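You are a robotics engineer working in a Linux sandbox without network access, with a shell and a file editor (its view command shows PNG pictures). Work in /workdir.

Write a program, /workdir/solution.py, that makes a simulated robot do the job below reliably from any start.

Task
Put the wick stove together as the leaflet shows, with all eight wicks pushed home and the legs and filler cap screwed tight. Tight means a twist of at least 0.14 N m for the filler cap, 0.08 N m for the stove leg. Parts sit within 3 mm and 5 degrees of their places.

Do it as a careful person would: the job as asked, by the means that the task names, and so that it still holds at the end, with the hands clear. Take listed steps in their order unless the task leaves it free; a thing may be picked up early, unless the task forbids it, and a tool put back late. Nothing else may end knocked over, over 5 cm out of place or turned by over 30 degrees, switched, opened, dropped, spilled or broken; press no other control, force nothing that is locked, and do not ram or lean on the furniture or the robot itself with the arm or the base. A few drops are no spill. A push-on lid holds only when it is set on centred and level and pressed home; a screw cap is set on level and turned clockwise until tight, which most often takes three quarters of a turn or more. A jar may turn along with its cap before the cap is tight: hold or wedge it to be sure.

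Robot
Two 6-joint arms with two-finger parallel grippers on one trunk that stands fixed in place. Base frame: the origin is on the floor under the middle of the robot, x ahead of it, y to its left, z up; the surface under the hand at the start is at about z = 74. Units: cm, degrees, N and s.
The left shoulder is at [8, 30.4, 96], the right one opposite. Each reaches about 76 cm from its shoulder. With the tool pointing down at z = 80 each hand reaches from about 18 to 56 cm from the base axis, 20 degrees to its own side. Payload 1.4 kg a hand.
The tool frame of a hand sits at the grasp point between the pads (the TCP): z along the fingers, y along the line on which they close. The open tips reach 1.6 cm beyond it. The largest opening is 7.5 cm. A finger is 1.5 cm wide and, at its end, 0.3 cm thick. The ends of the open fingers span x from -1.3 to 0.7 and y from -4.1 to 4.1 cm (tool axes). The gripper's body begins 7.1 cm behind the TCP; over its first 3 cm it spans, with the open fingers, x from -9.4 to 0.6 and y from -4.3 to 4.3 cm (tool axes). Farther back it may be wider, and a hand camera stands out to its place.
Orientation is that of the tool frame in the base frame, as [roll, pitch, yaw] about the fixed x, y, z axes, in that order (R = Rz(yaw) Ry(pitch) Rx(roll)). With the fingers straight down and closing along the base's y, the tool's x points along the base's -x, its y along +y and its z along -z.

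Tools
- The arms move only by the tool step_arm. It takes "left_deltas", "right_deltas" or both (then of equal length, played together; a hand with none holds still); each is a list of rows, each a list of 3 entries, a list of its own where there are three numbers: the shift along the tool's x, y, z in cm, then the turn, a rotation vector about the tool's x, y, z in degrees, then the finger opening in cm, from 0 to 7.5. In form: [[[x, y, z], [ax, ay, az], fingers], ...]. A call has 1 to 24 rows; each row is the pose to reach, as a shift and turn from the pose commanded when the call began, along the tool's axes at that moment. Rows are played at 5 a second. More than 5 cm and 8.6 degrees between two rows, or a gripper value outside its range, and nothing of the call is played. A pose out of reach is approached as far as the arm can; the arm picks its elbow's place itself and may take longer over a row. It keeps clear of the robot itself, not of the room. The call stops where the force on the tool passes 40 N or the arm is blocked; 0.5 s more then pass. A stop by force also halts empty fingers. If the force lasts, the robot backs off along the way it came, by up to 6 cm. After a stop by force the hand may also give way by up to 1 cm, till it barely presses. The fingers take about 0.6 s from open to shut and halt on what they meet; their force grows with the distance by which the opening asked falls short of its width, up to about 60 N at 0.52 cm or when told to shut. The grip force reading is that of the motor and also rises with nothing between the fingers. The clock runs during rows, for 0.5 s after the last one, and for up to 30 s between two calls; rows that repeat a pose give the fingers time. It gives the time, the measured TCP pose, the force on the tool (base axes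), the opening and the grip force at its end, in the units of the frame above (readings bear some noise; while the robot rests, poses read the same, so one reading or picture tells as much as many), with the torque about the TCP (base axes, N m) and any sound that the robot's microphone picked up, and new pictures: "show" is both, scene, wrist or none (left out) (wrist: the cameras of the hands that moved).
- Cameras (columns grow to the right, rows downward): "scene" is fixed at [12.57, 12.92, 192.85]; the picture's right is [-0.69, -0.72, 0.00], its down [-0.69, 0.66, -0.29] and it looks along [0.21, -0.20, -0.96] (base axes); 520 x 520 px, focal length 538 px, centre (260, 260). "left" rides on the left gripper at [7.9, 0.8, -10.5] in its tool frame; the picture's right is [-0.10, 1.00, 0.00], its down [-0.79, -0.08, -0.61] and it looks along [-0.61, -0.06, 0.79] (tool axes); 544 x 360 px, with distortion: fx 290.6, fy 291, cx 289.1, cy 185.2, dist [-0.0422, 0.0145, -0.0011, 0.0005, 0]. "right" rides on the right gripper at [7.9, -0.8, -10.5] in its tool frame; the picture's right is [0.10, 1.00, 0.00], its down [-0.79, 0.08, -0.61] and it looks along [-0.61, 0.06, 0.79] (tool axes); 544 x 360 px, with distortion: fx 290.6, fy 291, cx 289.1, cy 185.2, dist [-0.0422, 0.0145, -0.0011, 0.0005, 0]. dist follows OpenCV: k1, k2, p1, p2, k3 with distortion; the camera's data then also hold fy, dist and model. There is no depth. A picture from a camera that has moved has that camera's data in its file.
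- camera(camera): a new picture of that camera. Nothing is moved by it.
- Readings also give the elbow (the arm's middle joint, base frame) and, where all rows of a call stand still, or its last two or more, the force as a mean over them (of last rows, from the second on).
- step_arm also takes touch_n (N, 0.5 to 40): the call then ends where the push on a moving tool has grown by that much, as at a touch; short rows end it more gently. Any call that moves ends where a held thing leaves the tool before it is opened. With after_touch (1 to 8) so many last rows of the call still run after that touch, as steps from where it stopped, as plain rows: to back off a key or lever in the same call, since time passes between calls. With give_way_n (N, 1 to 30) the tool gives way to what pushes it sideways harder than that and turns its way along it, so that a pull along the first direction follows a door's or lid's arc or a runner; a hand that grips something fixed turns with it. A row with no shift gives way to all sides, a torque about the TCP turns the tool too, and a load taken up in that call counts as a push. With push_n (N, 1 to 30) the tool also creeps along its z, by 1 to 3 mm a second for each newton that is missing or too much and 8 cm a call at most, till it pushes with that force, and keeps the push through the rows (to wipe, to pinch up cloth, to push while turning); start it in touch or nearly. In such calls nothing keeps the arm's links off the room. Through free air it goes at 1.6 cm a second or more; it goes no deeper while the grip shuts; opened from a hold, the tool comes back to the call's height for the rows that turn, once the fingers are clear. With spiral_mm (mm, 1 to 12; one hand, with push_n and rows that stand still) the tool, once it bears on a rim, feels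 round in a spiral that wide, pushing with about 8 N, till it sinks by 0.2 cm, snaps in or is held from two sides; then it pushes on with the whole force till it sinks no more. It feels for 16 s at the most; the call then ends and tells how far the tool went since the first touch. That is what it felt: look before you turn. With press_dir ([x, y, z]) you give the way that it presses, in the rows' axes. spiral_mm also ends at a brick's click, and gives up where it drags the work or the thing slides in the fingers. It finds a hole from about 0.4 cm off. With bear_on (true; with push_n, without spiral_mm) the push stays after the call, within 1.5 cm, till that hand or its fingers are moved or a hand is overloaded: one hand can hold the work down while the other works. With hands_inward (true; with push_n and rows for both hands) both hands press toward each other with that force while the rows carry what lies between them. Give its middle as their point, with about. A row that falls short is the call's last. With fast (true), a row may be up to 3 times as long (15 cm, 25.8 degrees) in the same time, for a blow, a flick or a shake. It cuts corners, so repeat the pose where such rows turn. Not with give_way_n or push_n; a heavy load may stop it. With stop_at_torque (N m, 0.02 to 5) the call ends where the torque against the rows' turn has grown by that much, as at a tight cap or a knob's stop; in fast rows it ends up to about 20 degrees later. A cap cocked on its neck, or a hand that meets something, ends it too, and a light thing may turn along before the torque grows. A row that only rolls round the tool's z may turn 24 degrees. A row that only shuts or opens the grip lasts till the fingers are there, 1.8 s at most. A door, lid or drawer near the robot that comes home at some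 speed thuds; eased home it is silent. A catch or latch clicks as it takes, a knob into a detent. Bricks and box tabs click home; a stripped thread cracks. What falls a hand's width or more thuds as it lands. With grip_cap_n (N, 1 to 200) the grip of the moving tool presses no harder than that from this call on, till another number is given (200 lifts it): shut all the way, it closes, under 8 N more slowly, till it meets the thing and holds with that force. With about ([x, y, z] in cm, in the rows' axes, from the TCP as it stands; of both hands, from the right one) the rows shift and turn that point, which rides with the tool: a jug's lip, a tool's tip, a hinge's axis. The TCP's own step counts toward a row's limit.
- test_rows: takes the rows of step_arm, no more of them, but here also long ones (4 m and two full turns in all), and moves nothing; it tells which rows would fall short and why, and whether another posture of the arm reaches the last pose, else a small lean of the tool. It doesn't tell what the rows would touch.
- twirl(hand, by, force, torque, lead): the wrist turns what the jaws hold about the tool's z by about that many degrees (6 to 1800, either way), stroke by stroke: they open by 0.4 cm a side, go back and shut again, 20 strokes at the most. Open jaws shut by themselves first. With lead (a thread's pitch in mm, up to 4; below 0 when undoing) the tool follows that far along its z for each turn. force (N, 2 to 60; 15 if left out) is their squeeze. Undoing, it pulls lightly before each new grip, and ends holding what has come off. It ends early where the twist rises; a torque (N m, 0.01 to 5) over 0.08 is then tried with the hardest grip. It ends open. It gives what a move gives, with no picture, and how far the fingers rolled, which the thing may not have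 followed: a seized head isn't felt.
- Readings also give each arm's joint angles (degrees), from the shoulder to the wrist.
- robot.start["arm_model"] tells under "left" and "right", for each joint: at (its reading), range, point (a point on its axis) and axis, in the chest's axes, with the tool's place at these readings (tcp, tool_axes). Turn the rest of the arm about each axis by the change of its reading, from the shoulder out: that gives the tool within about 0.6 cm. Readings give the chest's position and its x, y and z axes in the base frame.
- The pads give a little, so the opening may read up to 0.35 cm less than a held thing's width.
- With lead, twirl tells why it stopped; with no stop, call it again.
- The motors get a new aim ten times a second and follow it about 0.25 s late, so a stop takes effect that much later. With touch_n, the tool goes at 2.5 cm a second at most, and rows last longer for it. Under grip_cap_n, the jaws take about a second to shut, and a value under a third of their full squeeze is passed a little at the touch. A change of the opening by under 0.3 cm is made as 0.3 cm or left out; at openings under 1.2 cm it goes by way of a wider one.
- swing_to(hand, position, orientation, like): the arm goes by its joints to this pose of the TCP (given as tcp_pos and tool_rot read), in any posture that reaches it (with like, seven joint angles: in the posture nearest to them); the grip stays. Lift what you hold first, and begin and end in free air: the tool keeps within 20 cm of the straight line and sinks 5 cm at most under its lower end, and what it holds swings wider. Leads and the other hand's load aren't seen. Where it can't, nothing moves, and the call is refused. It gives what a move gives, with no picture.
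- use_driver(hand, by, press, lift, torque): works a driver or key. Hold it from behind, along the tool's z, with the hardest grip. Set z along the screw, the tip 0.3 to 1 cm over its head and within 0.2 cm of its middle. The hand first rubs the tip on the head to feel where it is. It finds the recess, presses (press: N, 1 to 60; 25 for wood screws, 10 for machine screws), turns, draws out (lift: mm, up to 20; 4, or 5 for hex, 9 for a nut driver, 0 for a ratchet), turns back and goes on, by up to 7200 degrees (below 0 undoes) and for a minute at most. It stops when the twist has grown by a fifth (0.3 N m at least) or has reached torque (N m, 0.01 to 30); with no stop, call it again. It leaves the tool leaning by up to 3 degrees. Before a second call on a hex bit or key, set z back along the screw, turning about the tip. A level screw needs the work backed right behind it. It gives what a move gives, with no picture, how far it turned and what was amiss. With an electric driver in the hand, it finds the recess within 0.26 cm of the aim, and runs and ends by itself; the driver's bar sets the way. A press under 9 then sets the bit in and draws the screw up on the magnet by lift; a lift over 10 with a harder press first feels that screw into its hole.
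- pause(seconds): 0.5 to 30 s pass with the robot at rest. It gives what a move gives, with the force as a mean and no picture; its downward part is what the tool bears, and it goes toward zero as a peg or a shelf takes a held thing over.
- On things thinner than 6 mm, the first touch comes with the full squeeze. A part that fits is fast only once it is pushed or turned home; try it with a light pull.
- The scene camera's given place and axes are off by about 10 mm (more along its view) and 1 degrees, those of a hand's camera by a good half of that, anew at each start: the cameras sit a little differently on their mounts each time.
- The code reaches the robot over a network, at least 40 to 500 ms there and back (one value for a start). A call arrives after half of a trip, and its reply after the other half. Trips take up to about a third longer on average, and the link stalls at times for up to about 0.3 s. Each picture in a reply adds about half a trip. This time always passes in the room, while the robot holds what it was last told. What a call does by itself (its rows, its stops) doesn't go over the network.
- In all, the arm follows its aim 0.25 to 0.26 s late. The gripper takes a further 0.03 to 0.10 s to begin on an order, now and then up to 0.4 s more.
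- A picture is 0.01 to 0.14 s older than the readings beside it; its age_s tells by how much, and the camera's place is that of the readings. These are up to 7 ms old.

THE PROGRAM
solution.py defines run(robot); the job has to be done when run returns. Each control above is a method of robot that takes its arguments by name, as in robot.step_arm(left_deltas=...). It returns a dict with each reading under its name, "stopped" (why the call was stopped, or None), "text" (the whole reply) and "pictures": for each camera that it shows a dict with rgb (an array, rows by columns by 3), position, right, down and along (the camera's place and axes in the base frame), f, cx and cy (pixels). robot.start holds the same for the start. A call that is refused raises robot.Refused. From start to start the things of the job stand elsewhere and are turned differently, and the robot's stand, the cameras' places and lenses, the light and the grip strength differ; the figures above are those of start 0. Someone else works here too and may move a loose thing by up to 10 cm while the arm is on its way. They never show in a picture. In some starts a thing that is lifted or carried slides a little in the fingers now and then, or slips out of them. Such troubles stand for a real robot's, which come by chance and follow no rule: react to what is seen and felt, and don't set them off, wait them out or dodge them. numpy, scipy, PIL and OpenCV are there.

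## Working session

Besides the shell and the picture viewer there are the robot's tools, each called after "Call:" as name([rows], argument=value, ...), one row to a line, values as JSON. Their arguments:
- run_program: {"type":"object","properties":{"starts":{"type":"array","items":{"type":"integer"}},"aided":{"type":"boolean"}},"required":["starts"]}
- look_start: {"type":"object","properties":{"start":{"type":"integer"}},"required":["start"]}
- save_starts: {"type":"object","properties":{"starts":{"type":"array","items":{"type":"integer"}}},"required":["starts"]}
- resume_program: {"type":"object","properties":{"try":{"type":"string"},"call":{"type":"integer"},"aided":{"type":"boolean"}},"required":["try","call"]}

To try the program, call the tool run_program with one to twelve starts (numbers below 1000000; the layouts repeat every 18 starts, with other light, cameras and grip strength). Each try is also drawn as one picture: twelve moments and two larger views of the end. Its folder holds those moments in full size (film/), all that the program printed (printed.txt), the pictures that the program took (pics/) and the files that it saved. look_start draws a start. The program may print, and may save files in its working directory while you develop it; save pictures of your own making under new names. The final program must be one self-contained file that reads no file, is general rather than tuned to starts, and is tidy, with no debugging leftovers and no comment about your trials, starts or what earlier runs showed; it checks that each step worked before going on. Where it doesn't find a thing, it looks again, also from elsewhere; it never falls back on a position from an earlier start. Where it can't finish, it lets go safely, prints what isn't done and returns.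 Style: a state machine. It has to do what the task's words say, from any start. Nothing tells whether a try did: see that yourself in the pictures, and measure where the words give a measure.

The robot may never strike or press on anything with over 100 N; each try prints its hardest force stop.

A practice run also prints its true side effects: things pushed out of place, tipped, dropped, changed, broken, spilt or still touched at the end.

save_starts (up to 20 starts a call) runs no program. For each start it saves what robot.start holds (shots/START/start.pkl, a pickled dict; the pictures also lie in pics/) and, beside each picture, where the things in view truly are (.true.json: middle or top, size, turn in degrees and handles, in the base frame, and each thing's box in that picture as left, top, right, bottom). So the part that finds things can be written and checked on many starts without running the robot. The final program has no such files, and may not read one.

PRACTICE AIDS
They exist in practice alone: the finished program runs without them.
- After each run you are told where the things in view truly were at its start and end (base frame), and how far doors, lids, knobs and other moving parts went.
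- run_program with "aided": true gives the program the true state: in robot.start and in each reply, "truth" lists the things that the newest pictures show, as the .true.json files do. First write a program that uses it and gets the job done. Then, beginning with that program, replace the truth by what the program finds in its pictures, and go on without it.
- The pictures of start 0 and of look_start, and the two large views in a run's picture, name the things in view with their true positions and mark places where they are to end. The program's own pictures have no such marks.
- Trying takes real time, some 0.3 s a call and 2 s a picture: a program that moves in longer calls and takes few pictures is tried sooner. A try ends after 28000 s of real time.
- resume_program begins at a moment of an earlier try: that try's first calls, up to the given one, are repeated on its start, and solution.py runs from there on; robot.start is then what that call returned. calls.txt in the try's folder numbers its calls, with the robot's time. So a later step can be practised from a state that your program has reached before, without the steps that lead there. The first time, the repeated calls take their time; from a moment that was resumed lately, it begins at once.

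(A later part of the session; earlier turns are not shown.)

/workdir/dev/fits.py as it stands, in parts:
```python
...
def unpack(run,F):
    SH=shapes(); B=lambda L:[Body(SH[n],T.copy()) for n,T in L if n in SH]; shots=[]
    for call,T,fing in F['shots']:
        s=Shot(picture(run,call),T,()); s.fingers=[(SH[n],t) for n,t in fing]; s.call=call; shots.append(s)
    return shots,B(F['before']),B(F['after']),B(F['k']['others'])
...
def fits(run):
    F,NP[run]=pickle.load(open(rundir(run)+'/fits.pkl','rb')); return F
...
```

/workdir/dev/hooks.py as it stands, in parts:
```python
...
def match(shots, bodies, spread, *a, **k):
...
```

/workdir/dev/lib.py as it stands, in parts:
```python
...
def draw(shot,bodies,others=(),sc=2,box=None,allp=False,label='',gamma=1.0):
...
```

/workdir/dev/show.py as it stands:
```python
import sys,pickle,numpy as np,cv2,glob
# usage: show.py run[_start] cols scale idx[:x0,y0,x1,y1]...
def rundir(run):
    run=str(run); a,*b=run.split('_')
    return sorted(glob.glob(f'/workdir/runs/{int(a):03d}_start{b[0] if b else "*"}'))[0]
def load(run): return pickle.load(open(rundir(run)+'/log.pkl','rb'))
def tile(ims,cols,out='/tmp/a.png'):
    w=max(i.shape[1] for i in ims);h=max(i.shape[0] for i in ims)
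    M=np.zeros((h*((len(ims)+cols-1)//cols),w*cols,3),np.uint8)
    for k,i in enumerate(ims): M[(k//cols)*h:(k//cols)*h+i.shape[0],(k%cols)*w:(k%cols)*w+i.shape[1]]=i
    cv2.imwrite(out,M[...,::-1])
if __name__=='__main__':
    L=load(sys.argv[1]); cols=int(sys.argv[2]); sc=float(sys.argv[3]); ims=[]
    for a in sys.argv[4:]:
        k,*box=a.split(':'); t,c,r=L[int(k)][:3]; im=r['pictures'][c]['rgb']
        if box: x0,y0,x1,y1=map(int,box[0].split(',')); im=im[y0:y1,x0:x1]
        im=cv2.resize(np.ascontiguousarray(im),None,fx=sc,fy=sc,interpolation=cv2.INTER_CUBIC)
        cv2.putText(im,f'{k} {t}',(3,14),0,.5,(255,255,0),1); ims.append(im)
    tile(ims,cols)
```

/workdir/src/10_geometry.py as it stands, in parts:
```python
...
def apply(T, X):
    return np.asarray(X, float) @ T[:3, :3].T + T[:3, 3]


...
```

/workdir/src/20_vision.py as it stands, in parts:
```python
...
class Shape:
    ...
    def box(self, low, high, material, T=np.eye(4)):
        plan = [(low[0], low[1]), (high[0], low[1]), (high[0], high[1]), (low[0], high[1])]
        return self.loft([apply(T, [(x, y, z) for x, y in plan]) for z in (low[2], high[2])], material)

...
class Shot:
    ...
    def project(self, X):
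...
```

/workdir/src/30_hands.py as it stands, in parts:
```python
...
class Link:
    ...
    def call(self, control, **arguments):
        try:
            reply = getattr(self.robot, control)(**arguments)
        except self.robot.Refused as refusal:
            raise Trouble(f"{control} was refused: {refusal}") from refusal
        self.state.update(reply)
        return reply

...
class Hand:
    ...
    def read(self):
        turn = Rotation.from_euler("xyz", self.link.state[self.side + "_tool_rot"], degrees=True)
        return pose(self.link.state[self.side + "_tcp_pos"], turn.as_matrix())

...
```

Call:
run_program(starts=[0,1,2,3,4,5,6,7], aided=true)

```text
start 0: the program ran to its end; ended at 2010 s after 1018 calls; force stops 1, the hardest at 40 N; side effects: none; picture: runs/023_start0/film.png
truly, at the start (base frame, cm): stove tank middle [42.3, 2.2, 79.0], turned -92.0 degrees; cotton wick middle [25.5, -13.7, 80.2], turned -90.0 degrees; cotton wick middle [25.5, -17.2, 80.2], turned -90.0 degrees; cotton wick middle [25.5, -20.7, 80.2], turned -90.0 degrees; cotton wick middle [25.5, -24.2, 80.2], turned -90.0 degrees; cotton wick middle [25.5, -27.7, 80.2], turned -90.0 degrees; cotton wick middle [25.5, -31.2, 80.2], turned -90.0 degrees; cotton wick middle [25.5, -34.7, 80.2], turned -90.0 degrees; cotton wick middle [25.5, -38.2, 80.2], turned -90.0 degrees; narrow pierced sleeve middle [23.5, -0.7, 77.5], turned 111.0 degrees; flame spreader middle [34.5, -24.0, 76.3], turned -90.0 degrees; wide pierced sleeve middle [46.6, -20.2, 79.9], turned -171.0 degrees; burner casing middle [53.5, -41.6, 80.9], turned -56.0 degrees; top ring middle [43.0, 27.7, 77.0], turned -93.0 degrees; pan rest middle [21.0, -20.2, 75.5],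 turned -42.0 degrees; pan rest middle [21.3, -38.6, 75.5], turned -71.0 degrees
truly, at the end (base frame, cm): stove tank middle [42.2, 2.3, 79.0], turned -93.0 degrees; narrow pierced sleeve middle [42.2, 2.3, 84.9], turned 33.0 degrees; flame spreader middle [42.3, 2.3, 89.0], turned -62.0 degrees; wide pierced sleeve middle [42.1, 2.3, 85.3], turned -145.0 degrees; burner casing middle [42.3, 2.2, 85.7], turned -9.0 degrees; top ring middle [42.1, 2.3, 93.1], turned 26.0 degrees; pan rest middle [21.0, -20.2, 75.5], turned -42.0 degrees; pan rest middle [21.3, -38.6, 75.5], turned -71.0 degrees; pan rest middle [46.8, 9.3, 94.1], turned 57.0 degrees; filler cap middle [34.3, 2.8, 80.4], turned 136.0 degrees; stove leg middle [38.4, 10.0, 86.5], turned -13.0 degrees; napkin middle [35.6, -57.9, 75.5], its own corners [[38.2, -55.4, 74.0], [42.6, -61.4, 75.9], [36.8, -71.0, 74.1], [24.5, -48.9, 74.1]], 38% lying open; ring board middle [37.7, 27.5, 75.2], turned -90.0 degrees; wick board middle [39.5, -26.0, 76.2], turned -90.0 degrees; red tray middle [37.5, -82.0, 76.0], turned -90.0 degrees
fetch: the flame spreader slipped out of the fingers
fetch: the pan rest is not where it was
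recover: no pan rest is to be found
fetch: the pan rest is not where it was
fetch: the pan rest is not where it was
fetch: the pan rest is not where it was
recover: no pan rest is to be found
fetch: no pan rest is to be found
fetch: the pan rest is not where it was
Not fitted: pan rest, pan rest

start 1: the program ran to its end; ended at 1692 s after 992 calls; force stops 1, the hardest at 40 N; side effects: none; picture: runs/023_start1/film.png
truly, at the start (base frame, cm): stove tank middle [47.5, 8.9, 79.0], turned -85.0 degrees; cotton wick middle [35.5, -8.7, 80.2], turned -90.0 degrees; cotton wick middle [35.5, -12.2, 80.2], turned -90.0 degrees; cotton wick middle [35.5, -15.7, 80.2], turned -90.0 degrees; cotton wick middle [35.5, -19.2, 80.2], turned -90.0 degrees; cotton wick middle [35.5, -22.7, 80.2], turned -90.0 degrees; cotton wick middle [35.5, -26.2, 80.2], turned -90.0 degrees; cotton wick middle [35.5, -29.7, 80.2], turned -90.0 degrees; cotton wick middle [35.5, -33.2, 80.2], turned -90.0 degrees; narrow pierced sleeve middle [44.5, -10.0, 78.5], turned -90.0 degrees; flame spreader middle [44.5, -19.0, 76.3], turned -90.0 degrees; wide pierced sleeve middle [55.4, -11.3, 79.9], turned 148.0 degrees; burner casing middle [62.9, -35.1, 80.9], turned -132.0 degrees; top ring middle [54.5, 35.5, 77.0], turned -90.0 degrees; pan rest middle [62.4, -0.6, 75.5], turned 69.0 degrees; pan rest middle [61.7, -21.4, 76.5], turned 19.0 degrees
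truly, at the end (base frame, cm): stove tank middle [47.5, 9.0, 79.0], turned -85.0 degrees; narrow pierced sleeve middle [47.5, 9.0, 84.9], turned -85.0 degrees; flame spreader middle [47.5, 9.0, 89.0], turned -57.0 degrees; wide pierced sleeve middle [47.5, 9.1, 85.3], turned 153.0 degrees; burner casing middle [47.5, 9.0, 85.7], turned -77.0 degrees; top ring middle [47.5, 8.9, 93.1], turned -85.0 degrees; pan rest middle [39.1, 8.2, 94.1], turned -173.0 degrees; pan rest middle [52.3, 2.0, 94.1], turned -55.0 degrees; pan rest middle [51.0, 16.6, 94.1], turned 65.0 degrees; filler cap middle [39.6, 8.3, 80.4], turned 151.0 degrees; stove leg middle [43.8, 1.2, 86.5], turned 37.0 degrees; stove leg middle [56.1, 9.7, 86.5], turned 36.0 degrees; stove leg middle [42.6, 16.0, 86.5], turned -12.0 degrees; napkin middle [45.7, -52.9, 75.5], its own corners [[48.2, -50.4, 74.0], [52.6, -56.4, 75.9], [46.9, -66.0, 74.1], [34.5, -43.9, 74.1]], 38% lying open; ring board middle [49.5, 35.5, 75.2], turned -90.0 degrees; red tray middle [47.5, -77.0, 76.0], turned -90.0 degrees
stop_over: the right hand has no free way
stop_over: the right hand has no free way
stop_over: the right hand has no free way
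stop_over: the right hand has no free way
stop_over: the right hand has no free way
The stove is put together.

start 2: the program ran to its end; ended at 1523 s after 968 calls; force stops 0; side effects: none; picture: runs/023_start2/film.png
truly, at the start (base frame, cm): stove tank middle [39.8, 8.9, 79.0], turned -99.0 degrees; cotton wick middle [30.1, -10.7, 80.2], turned -89.0 degrees; cotton wick middle [30.2, -14.2, 80.2], turned -89.0 degrees; cotton wick middle [30.2, -17.7, 80.2], turned -89.0 degrees; cotton wick middle [30.3, -21.1, 80.2], turned -89.0 degrees; cotton wick middle [30.4, -24.6, 80.2], turned -89.0 degrees; cotton wick middle [30.4, -28.1, 80.2], turned -89.0 degrees; cotton wick middle [30.5, -31.6, 80.2], turned -89.0 degrees; cotton wick middle [30.6, -35.1, 80.2], turned -89.0 degrees; narrow pierced sleeve middle [35.6, -12.2, 78.5], turned -62.0 degrees; flame spreader middle [39.3, -20.7, 76.3], turned -89.0 degrees; wide pierced sleeve middle [50.4, -15.0, 79.9], turned 100.0 degrees; burner casing middle [53.5, -29.4, 81.2], turned -89.0 degrees; top ring middle [49.5, 35.5, 77.0], turned -90.0 degrees; pan rest middle [26.5, -11.7, 75.5], turned -65.0 degrees; pan rest middle [62.9, -21.4, 74.4], turned -80.0 degrees
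truly, at the end (base frame, cm): stove tank middle [39.6, 8.9, 79.0], turned -101.0 degrees; cotton wick middle [42.9, 9.6, 81.2], turned -42.0 degrees; cotton wick middle [42.4, 7.1, 81.2], turned -71.0 degrees; narrow pierced sleeve middle [39.6, 8.8, 84.9], turned -56.0 degrees; flame spreader middle [39.6, 8.7, 89.0], turned -54.0 degrees; wide pierced sleeve middle [39.7, 8.9, 85.3], turned 121.0 degrees; burner casing middle [39.7, 9.0, 85.7], turned -34.0 degrees; top ring middle [39.7, 8.9, 93.1], turned -101.0 degrees; pan rest middle [45.2, 15.2, 94.1], turned 48.0 degrees; pan rest middle [42.5, 1.0, 94.1], turned -71.0 degrees; pan rest middle [31.5, 10.5, 94.1], turned -12.0 degrees; filler cap middle [31.9, 10.5, 80.4], turned 128.0 degrees; stove leg middle [48.1, 7.2, 86.5], turned 35.0 degrees; stove leg middle [36.9, 17.1, 86.5], turned -12.0 degrees; stove leg middle [34.0, 2.4, 86.5], turned 33.0 degrees; napkin middle [40.7, -52.9, 75.5], its own corners [[43.2, -50.4, 74.0], [47.6, -56.4, 75.9], [41.9, -66.0, 74.1], [29.5, -43.9, 74.1]], 38% lying open
fetch: the pan rest is not where it was
fetch: the pan rest is not where it was
fetch: the pan rest is not where it was
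The stove is put together.

start 3: the program ran to its end; ended at 3128 s after 2639 calls; force stops 0; side effects: none; picture: runs/023_start3/film.png
truly, at the start (base frame, cm): stove tank middle [48.8, 4.1, 79.0], turned -89.0 degrees; cotton wick middle [35.5, -13.8, 80.2], turned -90.0 degrees; cotton wick middle [35.5, -17.3, 80.2], turned -90.0 degrees; cotton wick middle [35.5, -20.8, 80.2], turned -90.0 degrees; cotton wick middle [35.5, -24.3, 80.2], turned -90.0 degrees; cotton wick middle [35.5, -27.8, 80.2], turned -90.0 degrees; cotton wick middle [35.5, -31.3, 80.2], turned -90.0 degrees; cotton wick middle [35.5, -34.8, 80.2], turned -90.0 degrees; cotton wick middle [35.5, -38.3, 80.2], turned -90.0 degrees; narrow pierced sleeve middle [44.1, -11.7, 78.5], turned -105.0 degrees; flame spreader middle [44.5, -24.0, 76.3], turned -90.0 degrees; wide pierced sleeve middle [58.0, -17.5, 79.9], turned -90.0 degrees; burner casing middle [56.7, -39.1, 81.2], turned -40.0 degrees; top ring middle [52.6, 29.7, 77.0], turned -92.0 degrees; pan rest middle [34.9, -42.7, 75.5], turned 148.0 degrees; pan rest middle [35.9, -6.9, 74.4], turned -129.0 degrees
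truly, at the end (base frame, cm): stove tank middle [48.8, 4.4, 79.0], turned -90.0 degrees; narrow pierced sleeve middle [48.8, 4.4, 84.9], turned -106.0 degrees; flame spreader middle [48.8, 4.5, 89.0], turned -47.0 degrees; wide pierced sleeve middle [48.9, 4.5, 85.3], turned -66.0 degrees; burner casing middle [48.9, 4.5, 85.7], turned 0.0 degrees; top ring middle [48.9, 4.5, 93.1], turned -90.0 degrees; pan rest middle [34.9, -42.7, 75.5], turned 148.0 degrees; pan rest middle [53.1, 11.7, 94.1], turned -120.0 degrees; pan rest middle [41.6, 0.2, 94.1], turned -78.0 degrees; filler cap middle [40.9, 4.5, 80.4], turned -60.0 degrees; stove leg middle [44.5, 11.9, 86.5], turned -38.0 degrees; stove leg middle [57.4, 4.4, 86.5], turned 45.0 degrees; stove leg middle [44.5, -3.0, 86.5], turned 60.0 degrees; napkin middle [45.6, -57.9, 75.5], its own corners [[48.2, -55.4, 74.0], [52.6, -61.4, 75.9], [46.8, -71.0, 74.1], [34.5, -48.9, 74.1]], 38% lying open; wick board middle [49.5, -26.0, 76.2], turned -90.0 degrees; ring board middle [47.6, 29.8, 75.2], turned -92.0 degrees
carry: the casing slipped out of the fingers
fetch: the casing is not where it was
fetch: the pan rest is not where it was
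fetch: the pan rest is not where it was
recover: no pan rest is to be found
fetch: the pan rest is not where it was
insert: the pan rest does not go in
insert: the pan rest does not go in
insert: the pan rest does not go in
insert: the pan rest does not go in
insert: the pan rest does not go in
insert: the pan rest does not go in
insert: the pan rest does not go in
insert: the pan rest does not go in
Not fitted: pan rest, pan rest

start 4: the program ran to its end; ended at 1843 s after 1020 calls; force stops 0; side effects: none; picture: runs/023_start4/film.png
truly, at the start (base frame, cm): stove tank middle [41.7, 13.3, 79.0], turned -86.0 degrees; cotton wick middle [25.5, -3.7, 80.2], turned -90.0 degrees; cotton wick middle [25.5, -7.2, 80.2], turned -90.0 degrees; cotton wick middle [25.5, -10.7, 80.2], turned -90.0 degrees; cotton wick middle [25.5, -14.2, 80.2], turned -90.0 degrees; cotton wick middle [25.5, -17.7, 80.2], turned -90.0 degrees; cotton wick middle [25.5, -21.2, 80.2], turned -90.0 degrees; cotton wick middle [25.5, -24.7, 80.2], turned -90.0 degrees; cotton wick middle [25.5, -28.2, 80.2], turned -90.0 degrees; narrow pierced sleeve middle [31.7, -3.6, 78.5], turned -117.0 degrees; flame spreader middle [34.5, -14.0, 76.3], turned -90.0 degrees; wide pierced sleeve middle [51.3, -11.0, 79.9], turned 86.0 degrees; burner casing middle [57.0, -28.4, 80.9], turned 122.0 degrees; top ring middle [42.7, 41.8, 77.0], turned -92.0 degrees; pan rest middle [35.9, -33.8, 75.5], turned -12.0 degrees; pan rest middle [21.1, -19.8, 75.5], turned 14.0 degrees
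truly, at the end (base frame, cm): stove tank middle [41.6, 13.4, 79.0], turned -85.0 degrees; narrow pierced sleeve middle [41.6, 13.4, 84.9], turned -111.0 degrees; flame spreader middle [41.6, 13.4, 89.0], turned -55.0 degrees; wide pierced sleeve middle [41.7, 13.3, 85.3], turned 90.0 degrees; burner casing middle [41.7, 13.4, 85.7], turned -179.0 degrees; top ring middle [41.6, 13.5, 93.1], turned 155.0 degrees; pan rest middle [46.5, 6.6, 94.1], turned -55.0 degrees; pan rest middle [33.2, 12.7, 94.1], turned 6.0 degrees; pan rest middle [45.2, 21.1, 94.1], turned -115.0 degrees; filler cap middle [33.7, 12.7, 80.4], turned 109.0 degrees; stove leg middle [38.0, 5.6, 86.5], turned 6.0 degrees; stove leg middle [50.2, 14.2, 86.5], turned 21.0 degrees; stove leg middle [36.7, 20.4, 86.5], turned 35.0 degrees; napkin middle [35.6, -47.9, 75.5], its own corners [[38.2, -45.4, 74.0], [42.6, -51.4, 75.9], [36.8, -61.0, 74.1], [24.5, -38.9, 74.1]], 38% lying open; ring board middle [37.7, 41.9, 75.2], turned -92.0 degrees; red tray middle [37.5, -72.0, 76.0], turned -90.0 degrees
fetch: the pan rest is not where it was
recover: no pan rest is to be found
The stove is put together.

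start 5: the program ran to its end; ended at 2081 s after 1124 calls; force stops 0; side effects: none; picture: runs/023_start5/film.png
truly, at the start (base frame, cm): stove tank middle [40.9, 19.4, 79.0], turned -87.0 degrees; cotton wick middle [30.5, 1.3, 80.2], turned -90.0 degrees; cotton wick middle [30.5, -2.2, 80.2], turned -90.0 degrees; cotton wick middle [30.5, -5.7, 80.2], turned -90.0 degrees; cotton wick middle [30.5, -9.2, 80.2], turned -90.0 degrees; cotton wick middle [30.5, -12.7, 80.2], turned -90.0 degrees; cotton wick middle [30.5, -16.2, 80.2], turned -90.0 degrees; cotton wick middle [30.5, -19.7, 80.2], turned -90.0 degrees; cotton wick middle [30.5, -23.2, 80.2], turned -90.0 degrees; narrow pierced sleeve middle [37.1, 3.4, 78.5], turned -72.0 degrees; flame spreader middle [39.5, -9.0, 76.3], turned -90.0 degrees; wide pierced sleeve middle [50.7, -6.8, 79.9], turned -8.0 degrees; burner casing middle [57.5, -23.1, 81.1], turned 178.0 degrees; top ring middle [49.5, 45.5, 77.0], turned -90.0 degrees; pan rest middle [26.1, -7.7, 75.5], turned -30.0 degrees; pan rest middle [60.4, -10.5, 76.5], turned -29.0 degrees
truly, at the end (base frame, cm): stove tank middle [40.8, 19.5, 79.0], turned -88.0 degrees; cotton wick middle [39.6, 16.4, 81.2], turned -29.0 degrees; narrow pierced sleeve middle [40.8, 19.6, 84.9], turned -41.0 degrees; flame spreader middle [40.9, 19.6, 89.0], turned -59.0 degrees; wide pierced sleeve middle [40.8, 19.6, 85.3], turned 35.0 degrees; burner casing middle [40.8, 19.5, 85.7], turned -128.0 degrees; top ring middle [40.8, 19.6, 93.1], turned -88.0 degrees; pan rest middle [26.1, -7.7, 75.5], turned -30.0 degrees; pan rest middle [45.3, 12.5, 94.1], turned -59.0 degrees; pan rest middle [44.7, 27.1, 94.1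], turned 61.0 degrees; filler cap middle [32.9, 19.2, 80.4], turned -179.0 degrees; stove leg middle [36.2, 26.8, 86.5], turned 76.0 degrees; stove leg middle [49.4, 19.9, 86.5], turned 17.0 degrees; napkin middle [40.6, -42.9, 75.5], its own corners [[43.2, -40.4, 74.0], [47.6, -46.4, 75.9], [41.8, -56.0, 74.1], [29.5, -33.9, 74.1]], 38% lying open; ring board middle [44.5, 45.5, 75.2], turned -90.0 degrees; red tray middle [42.5, -67.0, 76.0], turned -90.0 degrees
insert: the pan rest is not seen in the fingers
fetch: the pan rest is not where it was
fetch: the pan rest is not where it was
recover: no pan rest is to be found
fetch: no pan rest is to be found
fetch: no pan rest is to be found
fetch: no pan rest is to be found
fetch: no pan rest is to be found
fetch: no pan rest is to be found
Not fitted: pan rest

start 6: the program ran to its end; ended at 1856 s after 958 calls; force stops 0; side effects: none; picture: runs/023_start6/film.png
truly, at the start (base frame, cm): stove tank middle [45.9, 8.7, 79.0], turned -82.0 degrees; cotton wick middle [35.5, -8.7, 80.2], turned -90.0 degrees; cotton wick middle [35.5, -12.2, 80.2], turned -90.0 degrees; cotton wick middle [35.5, -15.7, 80.2], turned -90.0 degrees; cotton wick middle [35.5, -19.2, 80.2], turned -90.0 degrees; cotton wick middle [35.5, -22.7, 80.2], turned -90.0 degrees; cotton wick middle [35.5, -26.2, 80.2], turned -90.0 degrees; cotton wick middle [35.5, -29.7, 80.2], turned -90.0 degrees; cotton wick middle [35.5, -33.2, 80.2], turned -90.0 degrees; narrow pierced sleeve middle [53.5, -7.5, 78.5], turned -177.0 degrees; flame spreader middle [44.5, -19.0, 76.3], turned -90.0 degrees; wide pierced sleeve middle [55.7, -18.1, 79.9], turned 9.0 degrees; burner casing middle [62.3, -35.2, 81.0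], turned 36.0 degrees; top ring middle [53.0, 35.6, 77.0], turned -90.0 degrees; pan rest middle [49.3, -37.8, 75.5], turned 67.0 degrees; pan rest middle [31.7, -32.3, 75.5], turned -114.0 degrees
truly, at the end (base frame, cm): stove tank middle [46.0, 8.8, 79.0], turned -81.0 degrees; narrow pierced sleeve middle [46.0, 8.7, 84.9], turned 175.0 degrees; flame spreader middle [46.1, 8.7, 89.0], turned -66.0 degrees; wide pierced sleeve middle [45.9, 8.8, 85.3], turned 22.0 degrees; burner casing middle [46.1, 8.8, 85.7], turned 96.0 degrees; top ring middle [53.0, 35.6, 77.0], turned -90.0 degrees; pan rest middle [49.3, -37.8, 75.5], turned 67.0 degrees; pan rest middle [31.7, -32.3, 75.5], turned -114.0 degrees; pan rest middle [30.1, -10.3, 75.5], turned -124.0 degrees; filler cap middle [38.1, 7.6, 80.4], turned -46.0 degrees; stove leg middle [54.5, 10.0, 86.5], turned 39.0 degrees; stove leg middle [63.6, 8.8, 74.8], turned 89.0 degrees; stove leg middle [42.8, 0.8, 86.5], turned 76.0 degrees; napkin middle [45.6, -52.9, 75.5], its own corners [[48.2, -50.4, 74.0], [52.6, -56.4, 75.9], [46.8, -66.0, 74.1], [34.5, -43.9, 74.1]], 38% lying open; ring board middle [48.0, 35.5, 75.2], turned -90.0 degrees
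fasten: the fingers lost the leg
regrip: the leg is not where it was
fetch: the leg is not where it was
fetch: the leg is not where it was
fetch: the leg is not where it was
fetch: the leg is not where it was
fetch: the leg is not where it was
fetch: the leg is not where it was
fetch: the leg is not where it was
fetch: the leg is not where it was
Not fitted: leg, top ring, pan rest, pan rest, pan rest

start 7: the program ran to its end; ended at 1657 s after 926 calls; force stops 0; side effects: none; picture: runs/023_start7/film.png
truly, at the start (base frame, cm): stove tank middle [49.2, 9.1, 79.0], turned -83.0 degrees; cotton wick middle [35.5, -8.8, 80.2], turned -90.0 degrees; cotton wick middle [35.5, -12.3, 80.2], turned -90.0 degrees; cotton wick middle [35.5, -15.8, 80.2], turned -90.0 degrees; cotton wick middle [35.5, -19.3, 80.2], turned -90.0 degrees; cotton wick middle [35.5, -22.8, 80.2], turned -90.0 degrees; cotton wick middle [35.5, -26.3, 80.2], turned -90.0 degrees; cotton wick middle [35.5, -29.8, 80.2], turned -90.0 degrees; cotton wick middle [35.5, -33.3, 80.2], turned -90.0 degrees; narrow pierced sleeve middle [47.2, -7.4, 78.5], turned 8.0 degrees; flame spreader middle [44.5, -19.0, 76.3], turned -90.0 degrees; wide pierced sleeve middle [58.7, -18.8, 79.9], turned -167.0 degrees; burner casing middle [59.1, -32.7, 81.2], turned 177.0 degrees; top ring middle [53.6, 35.8, 77.0], turned -88.0 degrees; pan rest middle [45.8, -37.9, 75.5], turned -81.0 degrees; pan rest middle [37.3, -39.1, 75.5], turned -173.0 degrees
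truly, at the end (base frame, cm): stove tank middle [49.2, 9.2, 79.0], turned -84.0 degrees; flame spreader middle [49.3, 9.1, 89.0], turned -72.0 degrees; wide pierced sleeve middle [49.2, 9.2, 85.3], turned -138.0 degrees; burner casing middle [49.3, 9.2, 85.7], turned -126.0 degrees; top ring middle [49.2, 9.2, 93.1], turned -83.0 degrees; pan rest middle [54.3, 2.5, 94.1], turned -54.0 degrees; pan rest middle [52.6, 17.0, 94.1], turned -113.0 degrees; pan rest middle [40.9, 8.3, 94.1], turned -173.0 degrees; filler cap middle [41.4, 8.4, 80.4], turned -177.0 degrees; stove leg middle [44.2, 16.2, 86.5], turned 36.0 degrees; stove leg middle [57.8, 10.1, 86.5], turned 54.0 degrees; stove leg middle [45.7, 1.4, 86.5], turned 53.0 degrees; napkin middle [45.6, -52.9, 75.5], its own corners [[48.2, -50.4, 74.0], [52.6, -56.4, 75.9], [46.8, -66.0, 74.1], [34.5, -43.9, 74.1]], 38% lying open; ring board middle [48.6, 35.6, 75.2], turned -88.0 degrees; red tray middle [47.5, -77.0, 76.0], turned -90.0 degrees
fetch: the flame spreader is not where it was
stop_over: the left hand has no free way
stop_over: the left hand has no free way
stop_over: the left hand has no free way
stop_over: the left hand has no free way
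The stove is put together.
```

```bash
cd /workdir; pkill -f "seq 1 400"; grep -A6 -m1 "06:14" /tmp/mon.txt | cut -c1-100; grep "^Mem" /tmp/mon.txt | awk '{print $3}' | sort -n | tail -1; for s in 0 1 2 3 4 5 6 7; do tail -1 runs/023_start$s/log.txt; grep "== check" runs/023_start$s/log.txt | tail -1; done | paste - -; du -sh runs; df -h /workdir | tail -1; dev/sum.sh 023 2
```

```text
06:14:13
Mem:            3984        2766        1046          13         392        1218
 1792 agent     20   0  735320 345284  58912 R  28.9   8.5   0:17.56 python3.13
 1737 agent     20   0  754400 364172  58676 R  24.1   8.9   0:32.78 python3.13
 1741 agent     20   0  755140 365268  59032 R  24.1   9.0   0:23.65 python3.13
 1754 agent     20   0  745512 355708  59128 R  24.1   8.7   0:20.85 python3.13
 1758 agent     20   0  745304 355300  58944 R  24.1   8.7   0:20.08 python3.13
3390
real 2973 s	== checkpoint 807 18 done real 2535s cpu 265s
real 2873 s	== checkpoint 990 20 done real 2868s cpu 329s
real 2608 s	== checkpoint 965 20 done real 2601s cpu 332s
real 5344 s	== checkpoint 991 18 done real 2628s cpu 347s
real 2905 s	== checkpoint 1018 20 done real 2900s cpu 373s
real 3107 s	== checkpoint 874 19 done real 2684s cpu 261s
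real 2612 s	== checkpoint 766 15 done real 2343s cpu 262s
real 2678 s	== checkpoint 924 20 done real 2673s cpu 304s
1.3G	runs
/dev/vda        252G  2.7G   79G   4% /
=== 2
#56 77s 
#119 126s filler(34,53) l20 p 1084d
#150 47s wick(29,-11) l10 p L-0.16 I[0.03 0.08 0.15] T-0.01,0.03,0.,0
#182 52s wick(30,-14) l20 p L-0.15 I[0.03 -0.2 0.25] T-0.,-0.01,0.,1
#218 56s wick(30,-21) r30 p L-0.13 I[0.04 0.08 0.13] T0.01,-0.,0.,0
#249 44s wick(30,-18) r30 p L-0.15 I[0.09 0.01 0.13] T0.03,0.01,0.,0
#280 42s wick(30,-28) r30 p L0.02 I[0.1 0.14 0.04] T0.07,0.01,0.,0
#314 48s wick(30,-35) r30 p L-0.04 I[0.35 0.31 0.21] T-0.01,0.,0.,0
#346 45s wick(30,-25) r30 p L-0.07 I[0.11 -0.03 0.14] T0.,0.01,0.,0
#377 46s wick(30,-32) r20 p L-0.3 I[0.01 0.1 0.29] T0.01,-0.03,0.,1
#408 40s narrow(35,-12) r30 pp I[0.07 0.02 1.48] T0.08,0.12,-0.1,0
#431 31s flame(39,-21) r30 p I[0.04 -0.06 0.6 ] T-0.08,-0.12,-0.25,0
#474 59s wide(50,-15) r30 ppp I[0.06 0.08 0.57] T0.1,0.02,-0.05,0
#506 45s casing(53,-29) r40 pp I[0.14 0.05 1.08] T0.08,0.12,-0.1,0
#598 141s leg(30,46) l20 ppp 1087d
#662 113s leg(30,34) l10 p 1114d
#724 103s leg(30,40) l10 p 1120d
#764 56s top(48,36) l10 pp I[0.14 0.02 0.16] T0.1,0.02,-0.12,0
#806 59s pan(26,-12) l20 p I[0.29 0.1 1.35] T0.09,-0.03,-0.17,0
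#881 106s pan(44,-38) r30 !pan rest is not where it was@1240 pan(44,-38) r30 !pan rest is not where it was@1264 pan(44,-39) r30 !pan rest is not where it was@1282 pan(44,-38) r30 p I[0.03 -0.12 1.39] T12.71,7.25,-0.17,0
#965 174s pan(61,-22) r25 via  [ 38.32 -14.75 75.43] pan(38,-15) l45 p I[0.17 -0.06 0.17] T0.15,0.08,-0.17,0
end t 1523 real 2608 s
```

```bash
cd /workdir
cat > dev/stat.py <<'EOF'
# stat.py run : per kind: pecks, inspect values, pushes
import sys,re,glob,collections,numpy as np
np.set_printoptions(precision=2,suppress=True,linewidth=200)
P=collections.defaultdict(list);I=collections.defaultdict(list);T=collections.defaultdict(list);L=[];S=collections.defaultdict(list)
for f in sorted(sum([glob.glob(f'/workdir/runs/{r}_start*/log.txt') for r in sys.argv[1:]],[])):
    kind=None;n=0;t=t0=0
    for l in open(f):
        l=l.strip(); m=re.match(r'#\d+ t(\d+)',l)
        if m: t=int(m[1])
        if l.startswith('-- fetch'): kind=l[9:]
        elif l.startswith('PECK'): n+=1
        elif l.startswith('INSPECT'): I[kind].append([float(x) for x in l[9:-1].split()])
        elif l.startswith('PUSHED'): L.append(float(l.split()[1]))
        elif l.startswith('SCREWED'): S[kind].append(int(l.split()[1]))
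        elif l.startswith('== check'):
            if kind: P[kind].append(n);T[kind].append(t-t0)
            n=0;t0=t
for k in P:
    A=np.array(I[k]).reshape(-1,3)
    print(k,'t',int(np.median(T[k])),'pecks',sorted(collections.Counter(P[k]).items()),*(['I mean',A.mean(0),'min h',A[:,1].min(),'max',A.max(0)] if len(A) else []),sorted(S[k]) or '')
if L: print('pushed',np.percentile(L,[0,5,25,50,75,95,100]))
EOF
python3 dev/stat.py 023; grep -h -B1 "== check" runs/023_start*/log.txt | grep TRUE | awk '{print $0}' | sed 's/.*array//' | tr -d '()[] ' | awk -F, '{if ($1*$1+$2*$2>0.05 || $3>0.15 || $3<-0.25 || $4>1) print}' | tr '\n' ' '
```

```text
filler cap t 145 pecks [(1, 8)] [1084, 1086, 1087, 1088, 1103, 1104, 1111, 1158]
wick t 56 pecks [(1, 63), (2, 1)] I mean [0.07 0.04 0.19] min h -0.46 max [0.88 0.63 0.56] 
narrow sleeve t 58 pecks [(2, 7), (7, 1)] I mean [0.07 0.02 0.96] min h -0.02 max [0.13 0.04 1.48] 
flame spreader t 48 pecks [(1, 8)] I mean [ 0.15 -0.1   0.76] min h -0.21 max [ 0.39 -0.06  1.07] 
wide sleeve t 75 pecks [(3, 7), (4, 1)] I mean [0.14 0.13 0.49] min h 0.08 max [0.3  0.17 1.35] 
casing t 65 pecks [(2, 8)] I mean [0.09 0.03 0.69] min h -0.14 max [0.14 0.11 1.12] 
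leg t 130 pecks [(1, 18), (2, 3), (3, 1), (5, 1)] [1087, 1087, 1090, 1091, 1095, 1097, 1102, 1105, 1106, 1108, 1108, 1111, 1114, 1115, 1116, 1120, 1123, 1130, 1130, 1149, 1155, 1155, 1178]
top ring t 50 pecks [(1, 6), (2, 1)] I mean [0.07 0.01 0.3 ] min h -0.05 max [0.14 0.05 0.44] 
pan rest t 85 pecks [(1, 15), (2, 1)] I mean [ 0.12 -0.03  1.22] min h -0.19 max [0.39 0.39 5.43] 
pushed [-0.3  -0.21 -0.12 -0.1  -0.05  0.03  0.14]
TRUE TRUE TRUE TRUE -24.2,-30.86,-18.77,0 TRUE TRUE TRUE TRUE 9.8,-18.15,-18.77,0 TRUE TRUE TRUE TRUE 12.71,7.25,-0.17,0 TRUE TRUE TRUE TRUE -27.52,-38.57,-18.77,0 TRUE TRUE TRUE TRUE -19.85,-33.95,-18.77,0 TRUE TRUE TRUE TRUE TRUE TRUE 12.61,7.4,-0.17,0 
```

```bash
cd /workdir && ONLY=1 dev/sum.sh 023 0 1 3 4 5 6 7 | sed 's/is not where it was/NW/g; s/pan rest/rest/g; s/hand has no free way/NOWAY/g' | cut -c1-520
```

```text
=== 0
#452 76s flame(35,-24) r20 !flame spreader slipped out of fingers@787 flame(35,-24) r20 p I[0.17 -0.08 0.95] T0.1,0.01,-0.25,0
end t 2009 pan(22,-39) r0 via  [ 42.5 -17.2 75. ] !rest NW@1536 !no rest is to be found@1611 pan(22,-20) r5 via  [ 42.5 -17.2 75. ] !rest NW@1634 pan(22,-20) r5 via  [ 42.5 -17.2 75. ] !rest NW@1672 pan(22,-39) r0 via  [ 42.5 -17.2 75. ] !rest NW@1733 !no rest is to be found@1816 !no rest is to be found@1897 pan(22,-39) r0 via  [ 42.5 -17.2 75. ] !rest NW@2006 real 2973 s
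=== 1
#896 85s pan(34,-40) r10 via  [ 42.92 -13.7 75. ] pan(43,-14) l30 p I[0.04 0.01 0.86] T9.8,-18.15,-18.77,0
#943 84s pan(61,-23) r30 via  [ 42.92 -14.18 75. ] pan(43,-14) l40 p I[0.22 -0.19 0.96] T-0.13,-0.1,-0.17,0
#990 107s pan(63,-3) r45 via  [40.55 11.65 92.75] !right NOWAY@1610 !right NOWAY@1610 !right NOWAY@1610 !right NOWAY@1610 !right NOWAY@1610 pan(41,12) l20 p I[0.39 0.39 1.41] I[0.07 -0.12 1.01] T-0.03,-0.06,-0.17,0
end t 1692 real 2873 s
=== 3
#592 115s casing(56,-41) r40 !casing slipped out of fingers@793 casing(53,-28) r40 !casing NW@818 casing(51,-31) r40 pp I[0.06 0.11 0.69] T-0.,0.2,-0.1,0
#991 240s pan(34,-44) r10 via  [ 41.93 -17.82 75. ] !rest NW@1343 pan(34,-44) r10 via  [ 41.93 -17.82 75. ] !rest NW@1373 !no rest is to be found@1433 pan(67,-31) r40 via  [41.38 8.59 92.75] !rest NW@1458 pan(37,-9) l45 via  [37.43 31.68 75. ] pan(37,32) l30 p I[0.06 -0.03 0.86] T-0.03,-0.01,-0.17,0
end t 3128 pan(67,-31) r40 via  [40.96 -0.86 92.75] pan(41,-1) r40 ppppppppppppp !rest does not go in@1814 ppppppppppppp !rest does not go in@1976 ppppppppppppp !rest does not go in@2139 ppppppppppppp !rest does not go in@2315 ppppppppppppp !rest does not go in@2497 ppppppppppppp !rest does not go in@2712 ppppppppppppp !rest does not go in@2910 ppppppppppppp !rest does not go in@3112 real 5344 s
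=== 4
#1018 263s pan(21,-20) r-5 via  [41.81 -7.89 75. ] !rest NW@1595 !no rest is to be found@1672 pan(21,-20) r-5 via  [32.81 -7.89 75. ] pan(33,-8) l10 p I[0.07 -0.11 1.22] T-0.02,0.03,-0.17,0
end t 1843 real 2905 s
=== 5
#874 62s pan(61,-11) r50 p !rest is not seen in fingers@1552 p I[0.26 0.03 5.43] T0.05,0.13,-0.17,0
end t 2080 pan(26,-8) r30 via  [38.56 -2.66 75. ] !rest NW@1593 pan(26,-8) r20 via  [38.56 -2.66 75. ] !rest NW@1632 !no rest is to be found@1699 !no rest is to be found@1767 !no rest is to be found@1843 !no rest is to be found@1913 !no rest is to be found@1988 !no rest is to be found@2071 real 3107 s
=== 6
#698 304s leg(35,40) l30 pppp !fingers lost leg@1160 !leg NW@1168 leg(35,46) l30 p 1097d
end t 1855 leg(53,1) r40 !leg NW@1495 leg(34,23) l10 !leg NW@1557 leg(28,18) l10 !leg NW@1580 leg(35,26) l10 !leg NW@1630 leg(39,26) l10 !leg NW@1655 leg(57,20) l30 !leg NW@1706 leg(57,16) l30 !leg NW@1758 leg(34,-51) r40 !leg NW@1852 real 2612 s
=== 7
#443 72s flame(44,-20) r40 !flame spreader NW@732 flame(51,-25) r40 p I[0.39 -0.21 0.53] T-0.01,-0.1,-0.25,0
#826 85s pan(36,-40) r10 via  [ 41.9 -13.29 75. ] pan(42,-13) l30 p I[0.02 -0.03 0.91] T-0.01,0.12,-0.17,0
#873 87s pan(45,-39) r10 via  [ 50.9 -13.06 75. ] pan(51,-13) l40 p I[0.03 -0.04 0.91] T0.17,0.09,-0.17,0
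#924 103s pan(37,-6) l15 via  [48.07 16.98 92.75] !left NOWAY@1574 !left NOWAY@1574 !left NOWAY@1574 !left NOWAY@1574 pan(48,17) l20 p I[0.13 -0.1 0.56] T12.61,7.4,-0.17,0
end t 1657 real 2678 s
```

```bash
cd /workdir && for s in 0 1 2 3 4 5 6 7; do echo "== $s"; grep "THING pan\|EV pan" runs/023_start$s/log.txt | head -7 | sed 's/pan rest//' | tr -s ' ' | tr '\n' ';' | cut -c1-420; echo; done
```

```text
== 0
 EV 22 0.61@22,-20 0.60@32,-45 0.49@22,-39 0.31@40,-47 41.1s; EV 22 0.40@41,-51 0.35@38,-51 0.29@44,-51 0.24@35,-50 62.4s;THING [ 21.67 -20.17 75.51] 0 137;THING [ 32.33 -45.21 75.55] 0 80;THING [ 22.43 -38.64 75.54] 0 110; EV 3 0.33@22,-38 0.16@18,-34 0.14@34,-49 0.14@17,-30 0.9s; EV 3 0.15@22,-38 0.15@17,-39 0.14@18,-32 0.14@33,-49 1.3s;

== 1
 EV 22 0.77@62,-3 0.63@34,-40 0.62@61,-24 0.32@64,-0 36.3s; EV 22 0.33@49,-48 0.30@35,-40 0.28@66,-3 0.26@52,-48 61.0s;THING [62.66 -2.56 75.53] 0 65;THING [ 34.28 -39.69 75.52] 0 41;THING [ 61.11 -23.38 76.5 ] 1 16;

== 2
 EV 22 0.66@26,-12 0.66@44,-38 0.28@41,-37 0.25@43,-46 48.2s; EV 22 0.33@63,-22 0.25@42,-46 0.23@46,-41 0.23@25,-15 67.0s;THING [ 25.81 -11.66 75.52] 2 116;THING [ 43.92 -38.2 75.5 ] 0 163; EV 3 0.70@44,-38 0.28@46,-46 0.21@43,-46 0.20@51,-49 1.4s; EV 3 0.28@41,-47 0.26@47,-46 0.21@54,-49 0.16@39,-45 1.4s; EV 3 0.73@43,-39 0.24@46,-39 0.23@44,-46 0.22@48,-47 1.4s;

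== 3
 EV 22 0.71@34,-44 0.58@67,-30 0.36@67,-5 0.35@64,-31 44.3s; EV 22 0.59@35,-8 0.32@51,-53 0.27@70,-32 0.24@70,-5 61.7s;THING [ 33.86 -43.7 75.57] 0 147;THING [35.44 -7.59 74.47] 90 -130;THING [ 67.02 -30.52 75.51] 0 40; EV 3 0.60@33,-43 0.21@46,-51 0.19@43,-50 0.18@36,-45 2.0s; EV 3 0.24@46,-52 0.21@34,-44 0.17@43,-52 0.15@37,-51 1.3s;

== 4
 EV 22 0.66@36,-34 0.65@37,-4 0.54@21,-20 0.31@34,-38 42.1s; EV 22 0.31@41,-41 0.30@38,-42 0.22@21,-24 0.21@44,-41 65.5s;THING [ 36.07 -34.08 75.57] 0 167;THING [37.2 -4.17 76.49] 0 95;THING [ 21.19 -20.22 75.41] 12 22; EV 3 0.49@21,-20 0.19@18,-21 0.16@18,-11 0.14@17,-9 0.9s; EV 3 0.20@21,-20 0.12@20,-23 0.10@18,-19 0.10@21,-26 1.1s;

== 5
 EV 22 0.70@26,-18 0.67@26,-8 0.66@61,-11 0.33@63,-13 41.7s; EV 22 0.32@46,-37 0.24@43,-37 0.24@67,35 0.23@48,-36 53.6s;THING [ 25.94 -17.87 75.47] 0 16;THING [26.28 -8.13 75.52] 0 150;THING [ 60.63 -11.36 76.67] 2 151; EV 3 0.69@26,-8 0.12@24,-6 0.09@29,-10 0.05@24,-15 0.6s; EV 3 0.18@27,-9 0.08@24,-7 0.07@25,-19 0.05@28,-6 0.5s;

== 6
 EV 22 0.63@50,-38 0.58@30,-11 0.55@32,-32 0.36@54,-47 39.3s; EV 22 0.33@51,-46 0.29@48,-46 0.29@54,-39 0.28@33,-33 61.2s;THING [ 49.96 -37.68 75.5 ] 1 69;THING [ 30.5 -10.29 75.51] 0 56;THING [ 32.27 -32.3 75.59] 1 67;

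== 7
 EV 22 0.61@36,-40 0.58@45,-39 0.29@51,-47 0.28@37,-1 48.5s; EV 22 0.71@37,-4 0.28@50,-48 0.27@46,-39 0.24@53,-47 64.6s;THING [36.95 -4.2 74.39] 90 -175;THING [ 36.37 -40.11 75.5 ] 0 11;THING [ 44.78 -39.11 75.5 ] 1 101;
```

```bash
cd /workdir && for s in 0 2 3 4 5; do echo "== $s"; grep -B1 "TROUBLE the pan rest is not where" runs/023_start$s/log.txt | grep fit | cut -c1-100; done; cat > dev/mfits.py <<'EOF'
# mfits.py cols scale WxH run:idx[b] ... : logged fits of several runs -> /tmp/a.png  (suffix b = before, n = no overlay)
src=open('/workdir/dev/fits.py').read().split("if __name__")[0]; exec(src)
ims=[]; box=tuple(map(int,sys.argv[3].split('x'))); C={}
for a in sys.argv[4:]:
    run,a=a.split(':')
    if run not in C: C[run]=fits(run)
    F=C[run][int(a.rstrip('bn'))]; shots,b0,b1,oth=unpack(run,F)
    for s in shots:
        B=b0 if a[-1]=='b' else b1; bx=box
        if a[-1]=='n':
            c=s.project(apply(B[0].T,B[0].shape.creases[:,:3])); c=(c.min(0)+c.max(0))/2; x0=int(np.clip(c[0]-box[0]/2,0,s.size[0]-box[0])); y0=int(np.clip(c[1]-box[1]/2,0,s.size[1]-box[1])); bx=(x0,y0,x0+box[0],y0+box[1]); B=[]
        ims.append(draw(s,B,oth,sc=float(sys.argv[2]),box=bx,gamma=.8,label=f"{run}:{a} #{s.call[0]} {F['agreement']:.2f}"))
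if os.path.exists('/tmp/a.png'): os.remove('/tmp/a.png')
tile(ims,int(sys.argv[1]))
EOF
```

```text
== 0
   fit328 pan rest [811] a=0.06 n=77 d=1.28,-0.07,0.05 r=-0.3,0.2,-2.5
   fit329 pan rest [855] a=0.00 n=73 d=0.00,0.00,0.00 r=0.0,0.0,0.0
   fit331 pan rest [869] a=0.00 n=76 d=0.00,0.00,0.00 r=0.0,0.0,0.0
   fit333 pan rest [896] a=0.08 n=73 d=1.58,0.44,0.07 r=-0.3,0.2,-0.4
   fit335 pan rest [1017] a=0.09 n=79 d=0.99,-0.51,0.04 r=-0.3,0.2,-2.9
== 2
   fit344 pan rest [812] a=0.39 n=77 d=0.14,-0.14,-0.04 r=-0.3,0.0,-2.5
   fit346 pan rest [826] a=0.38 n=55 d=-0.65,0.14,-0.06 r=-0.4,0.2,3.5
   fit348 pan rest [839] a=0.35 n=57 d=-0.79,0.24,0.07 r=-0.3,0.0,4.2
== 3
   fit341 pan rest [872] a=0.39 n=67 d=-0.16,0.03,0.03 r=-0.3,-0.1,-0.4
   fit343 pan rest [886] a=0.36 n=59 d=0.69,1.04,-0.02 r=-0.3,0.1,2.6
   fit344 pan rest [931] a=0.34 n=59 d=-0.48,-0.30,-0.28 r=-0.2,0.2,1.1
== 4
   fit367 pan rest [899] a=0.37 n=49 d=0.16,0.55,0.09 r=-0.5,-1.8,-6.2
== 5
   fit353 pan rest [878] a=0.29 n=38 d=0.71,-0.35,-0.07 r=-0.3,0.2,0.7
   fit355 pan rest [893] a=0.36 n=36 d=0.45,-0.19,-0.02 r=-0.3,0.2,-0.1
```

```bash
cd /workdir && python3 dev/mfits.py 4 2 180x140 23_0:328 23_0:329 23_0:333 23_2:344 23_2:346 23_3:341 23_3:343 23_3:344 23_4:367 23_5:353 23_5:355 23_0:335
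```

```text
(no output)
```

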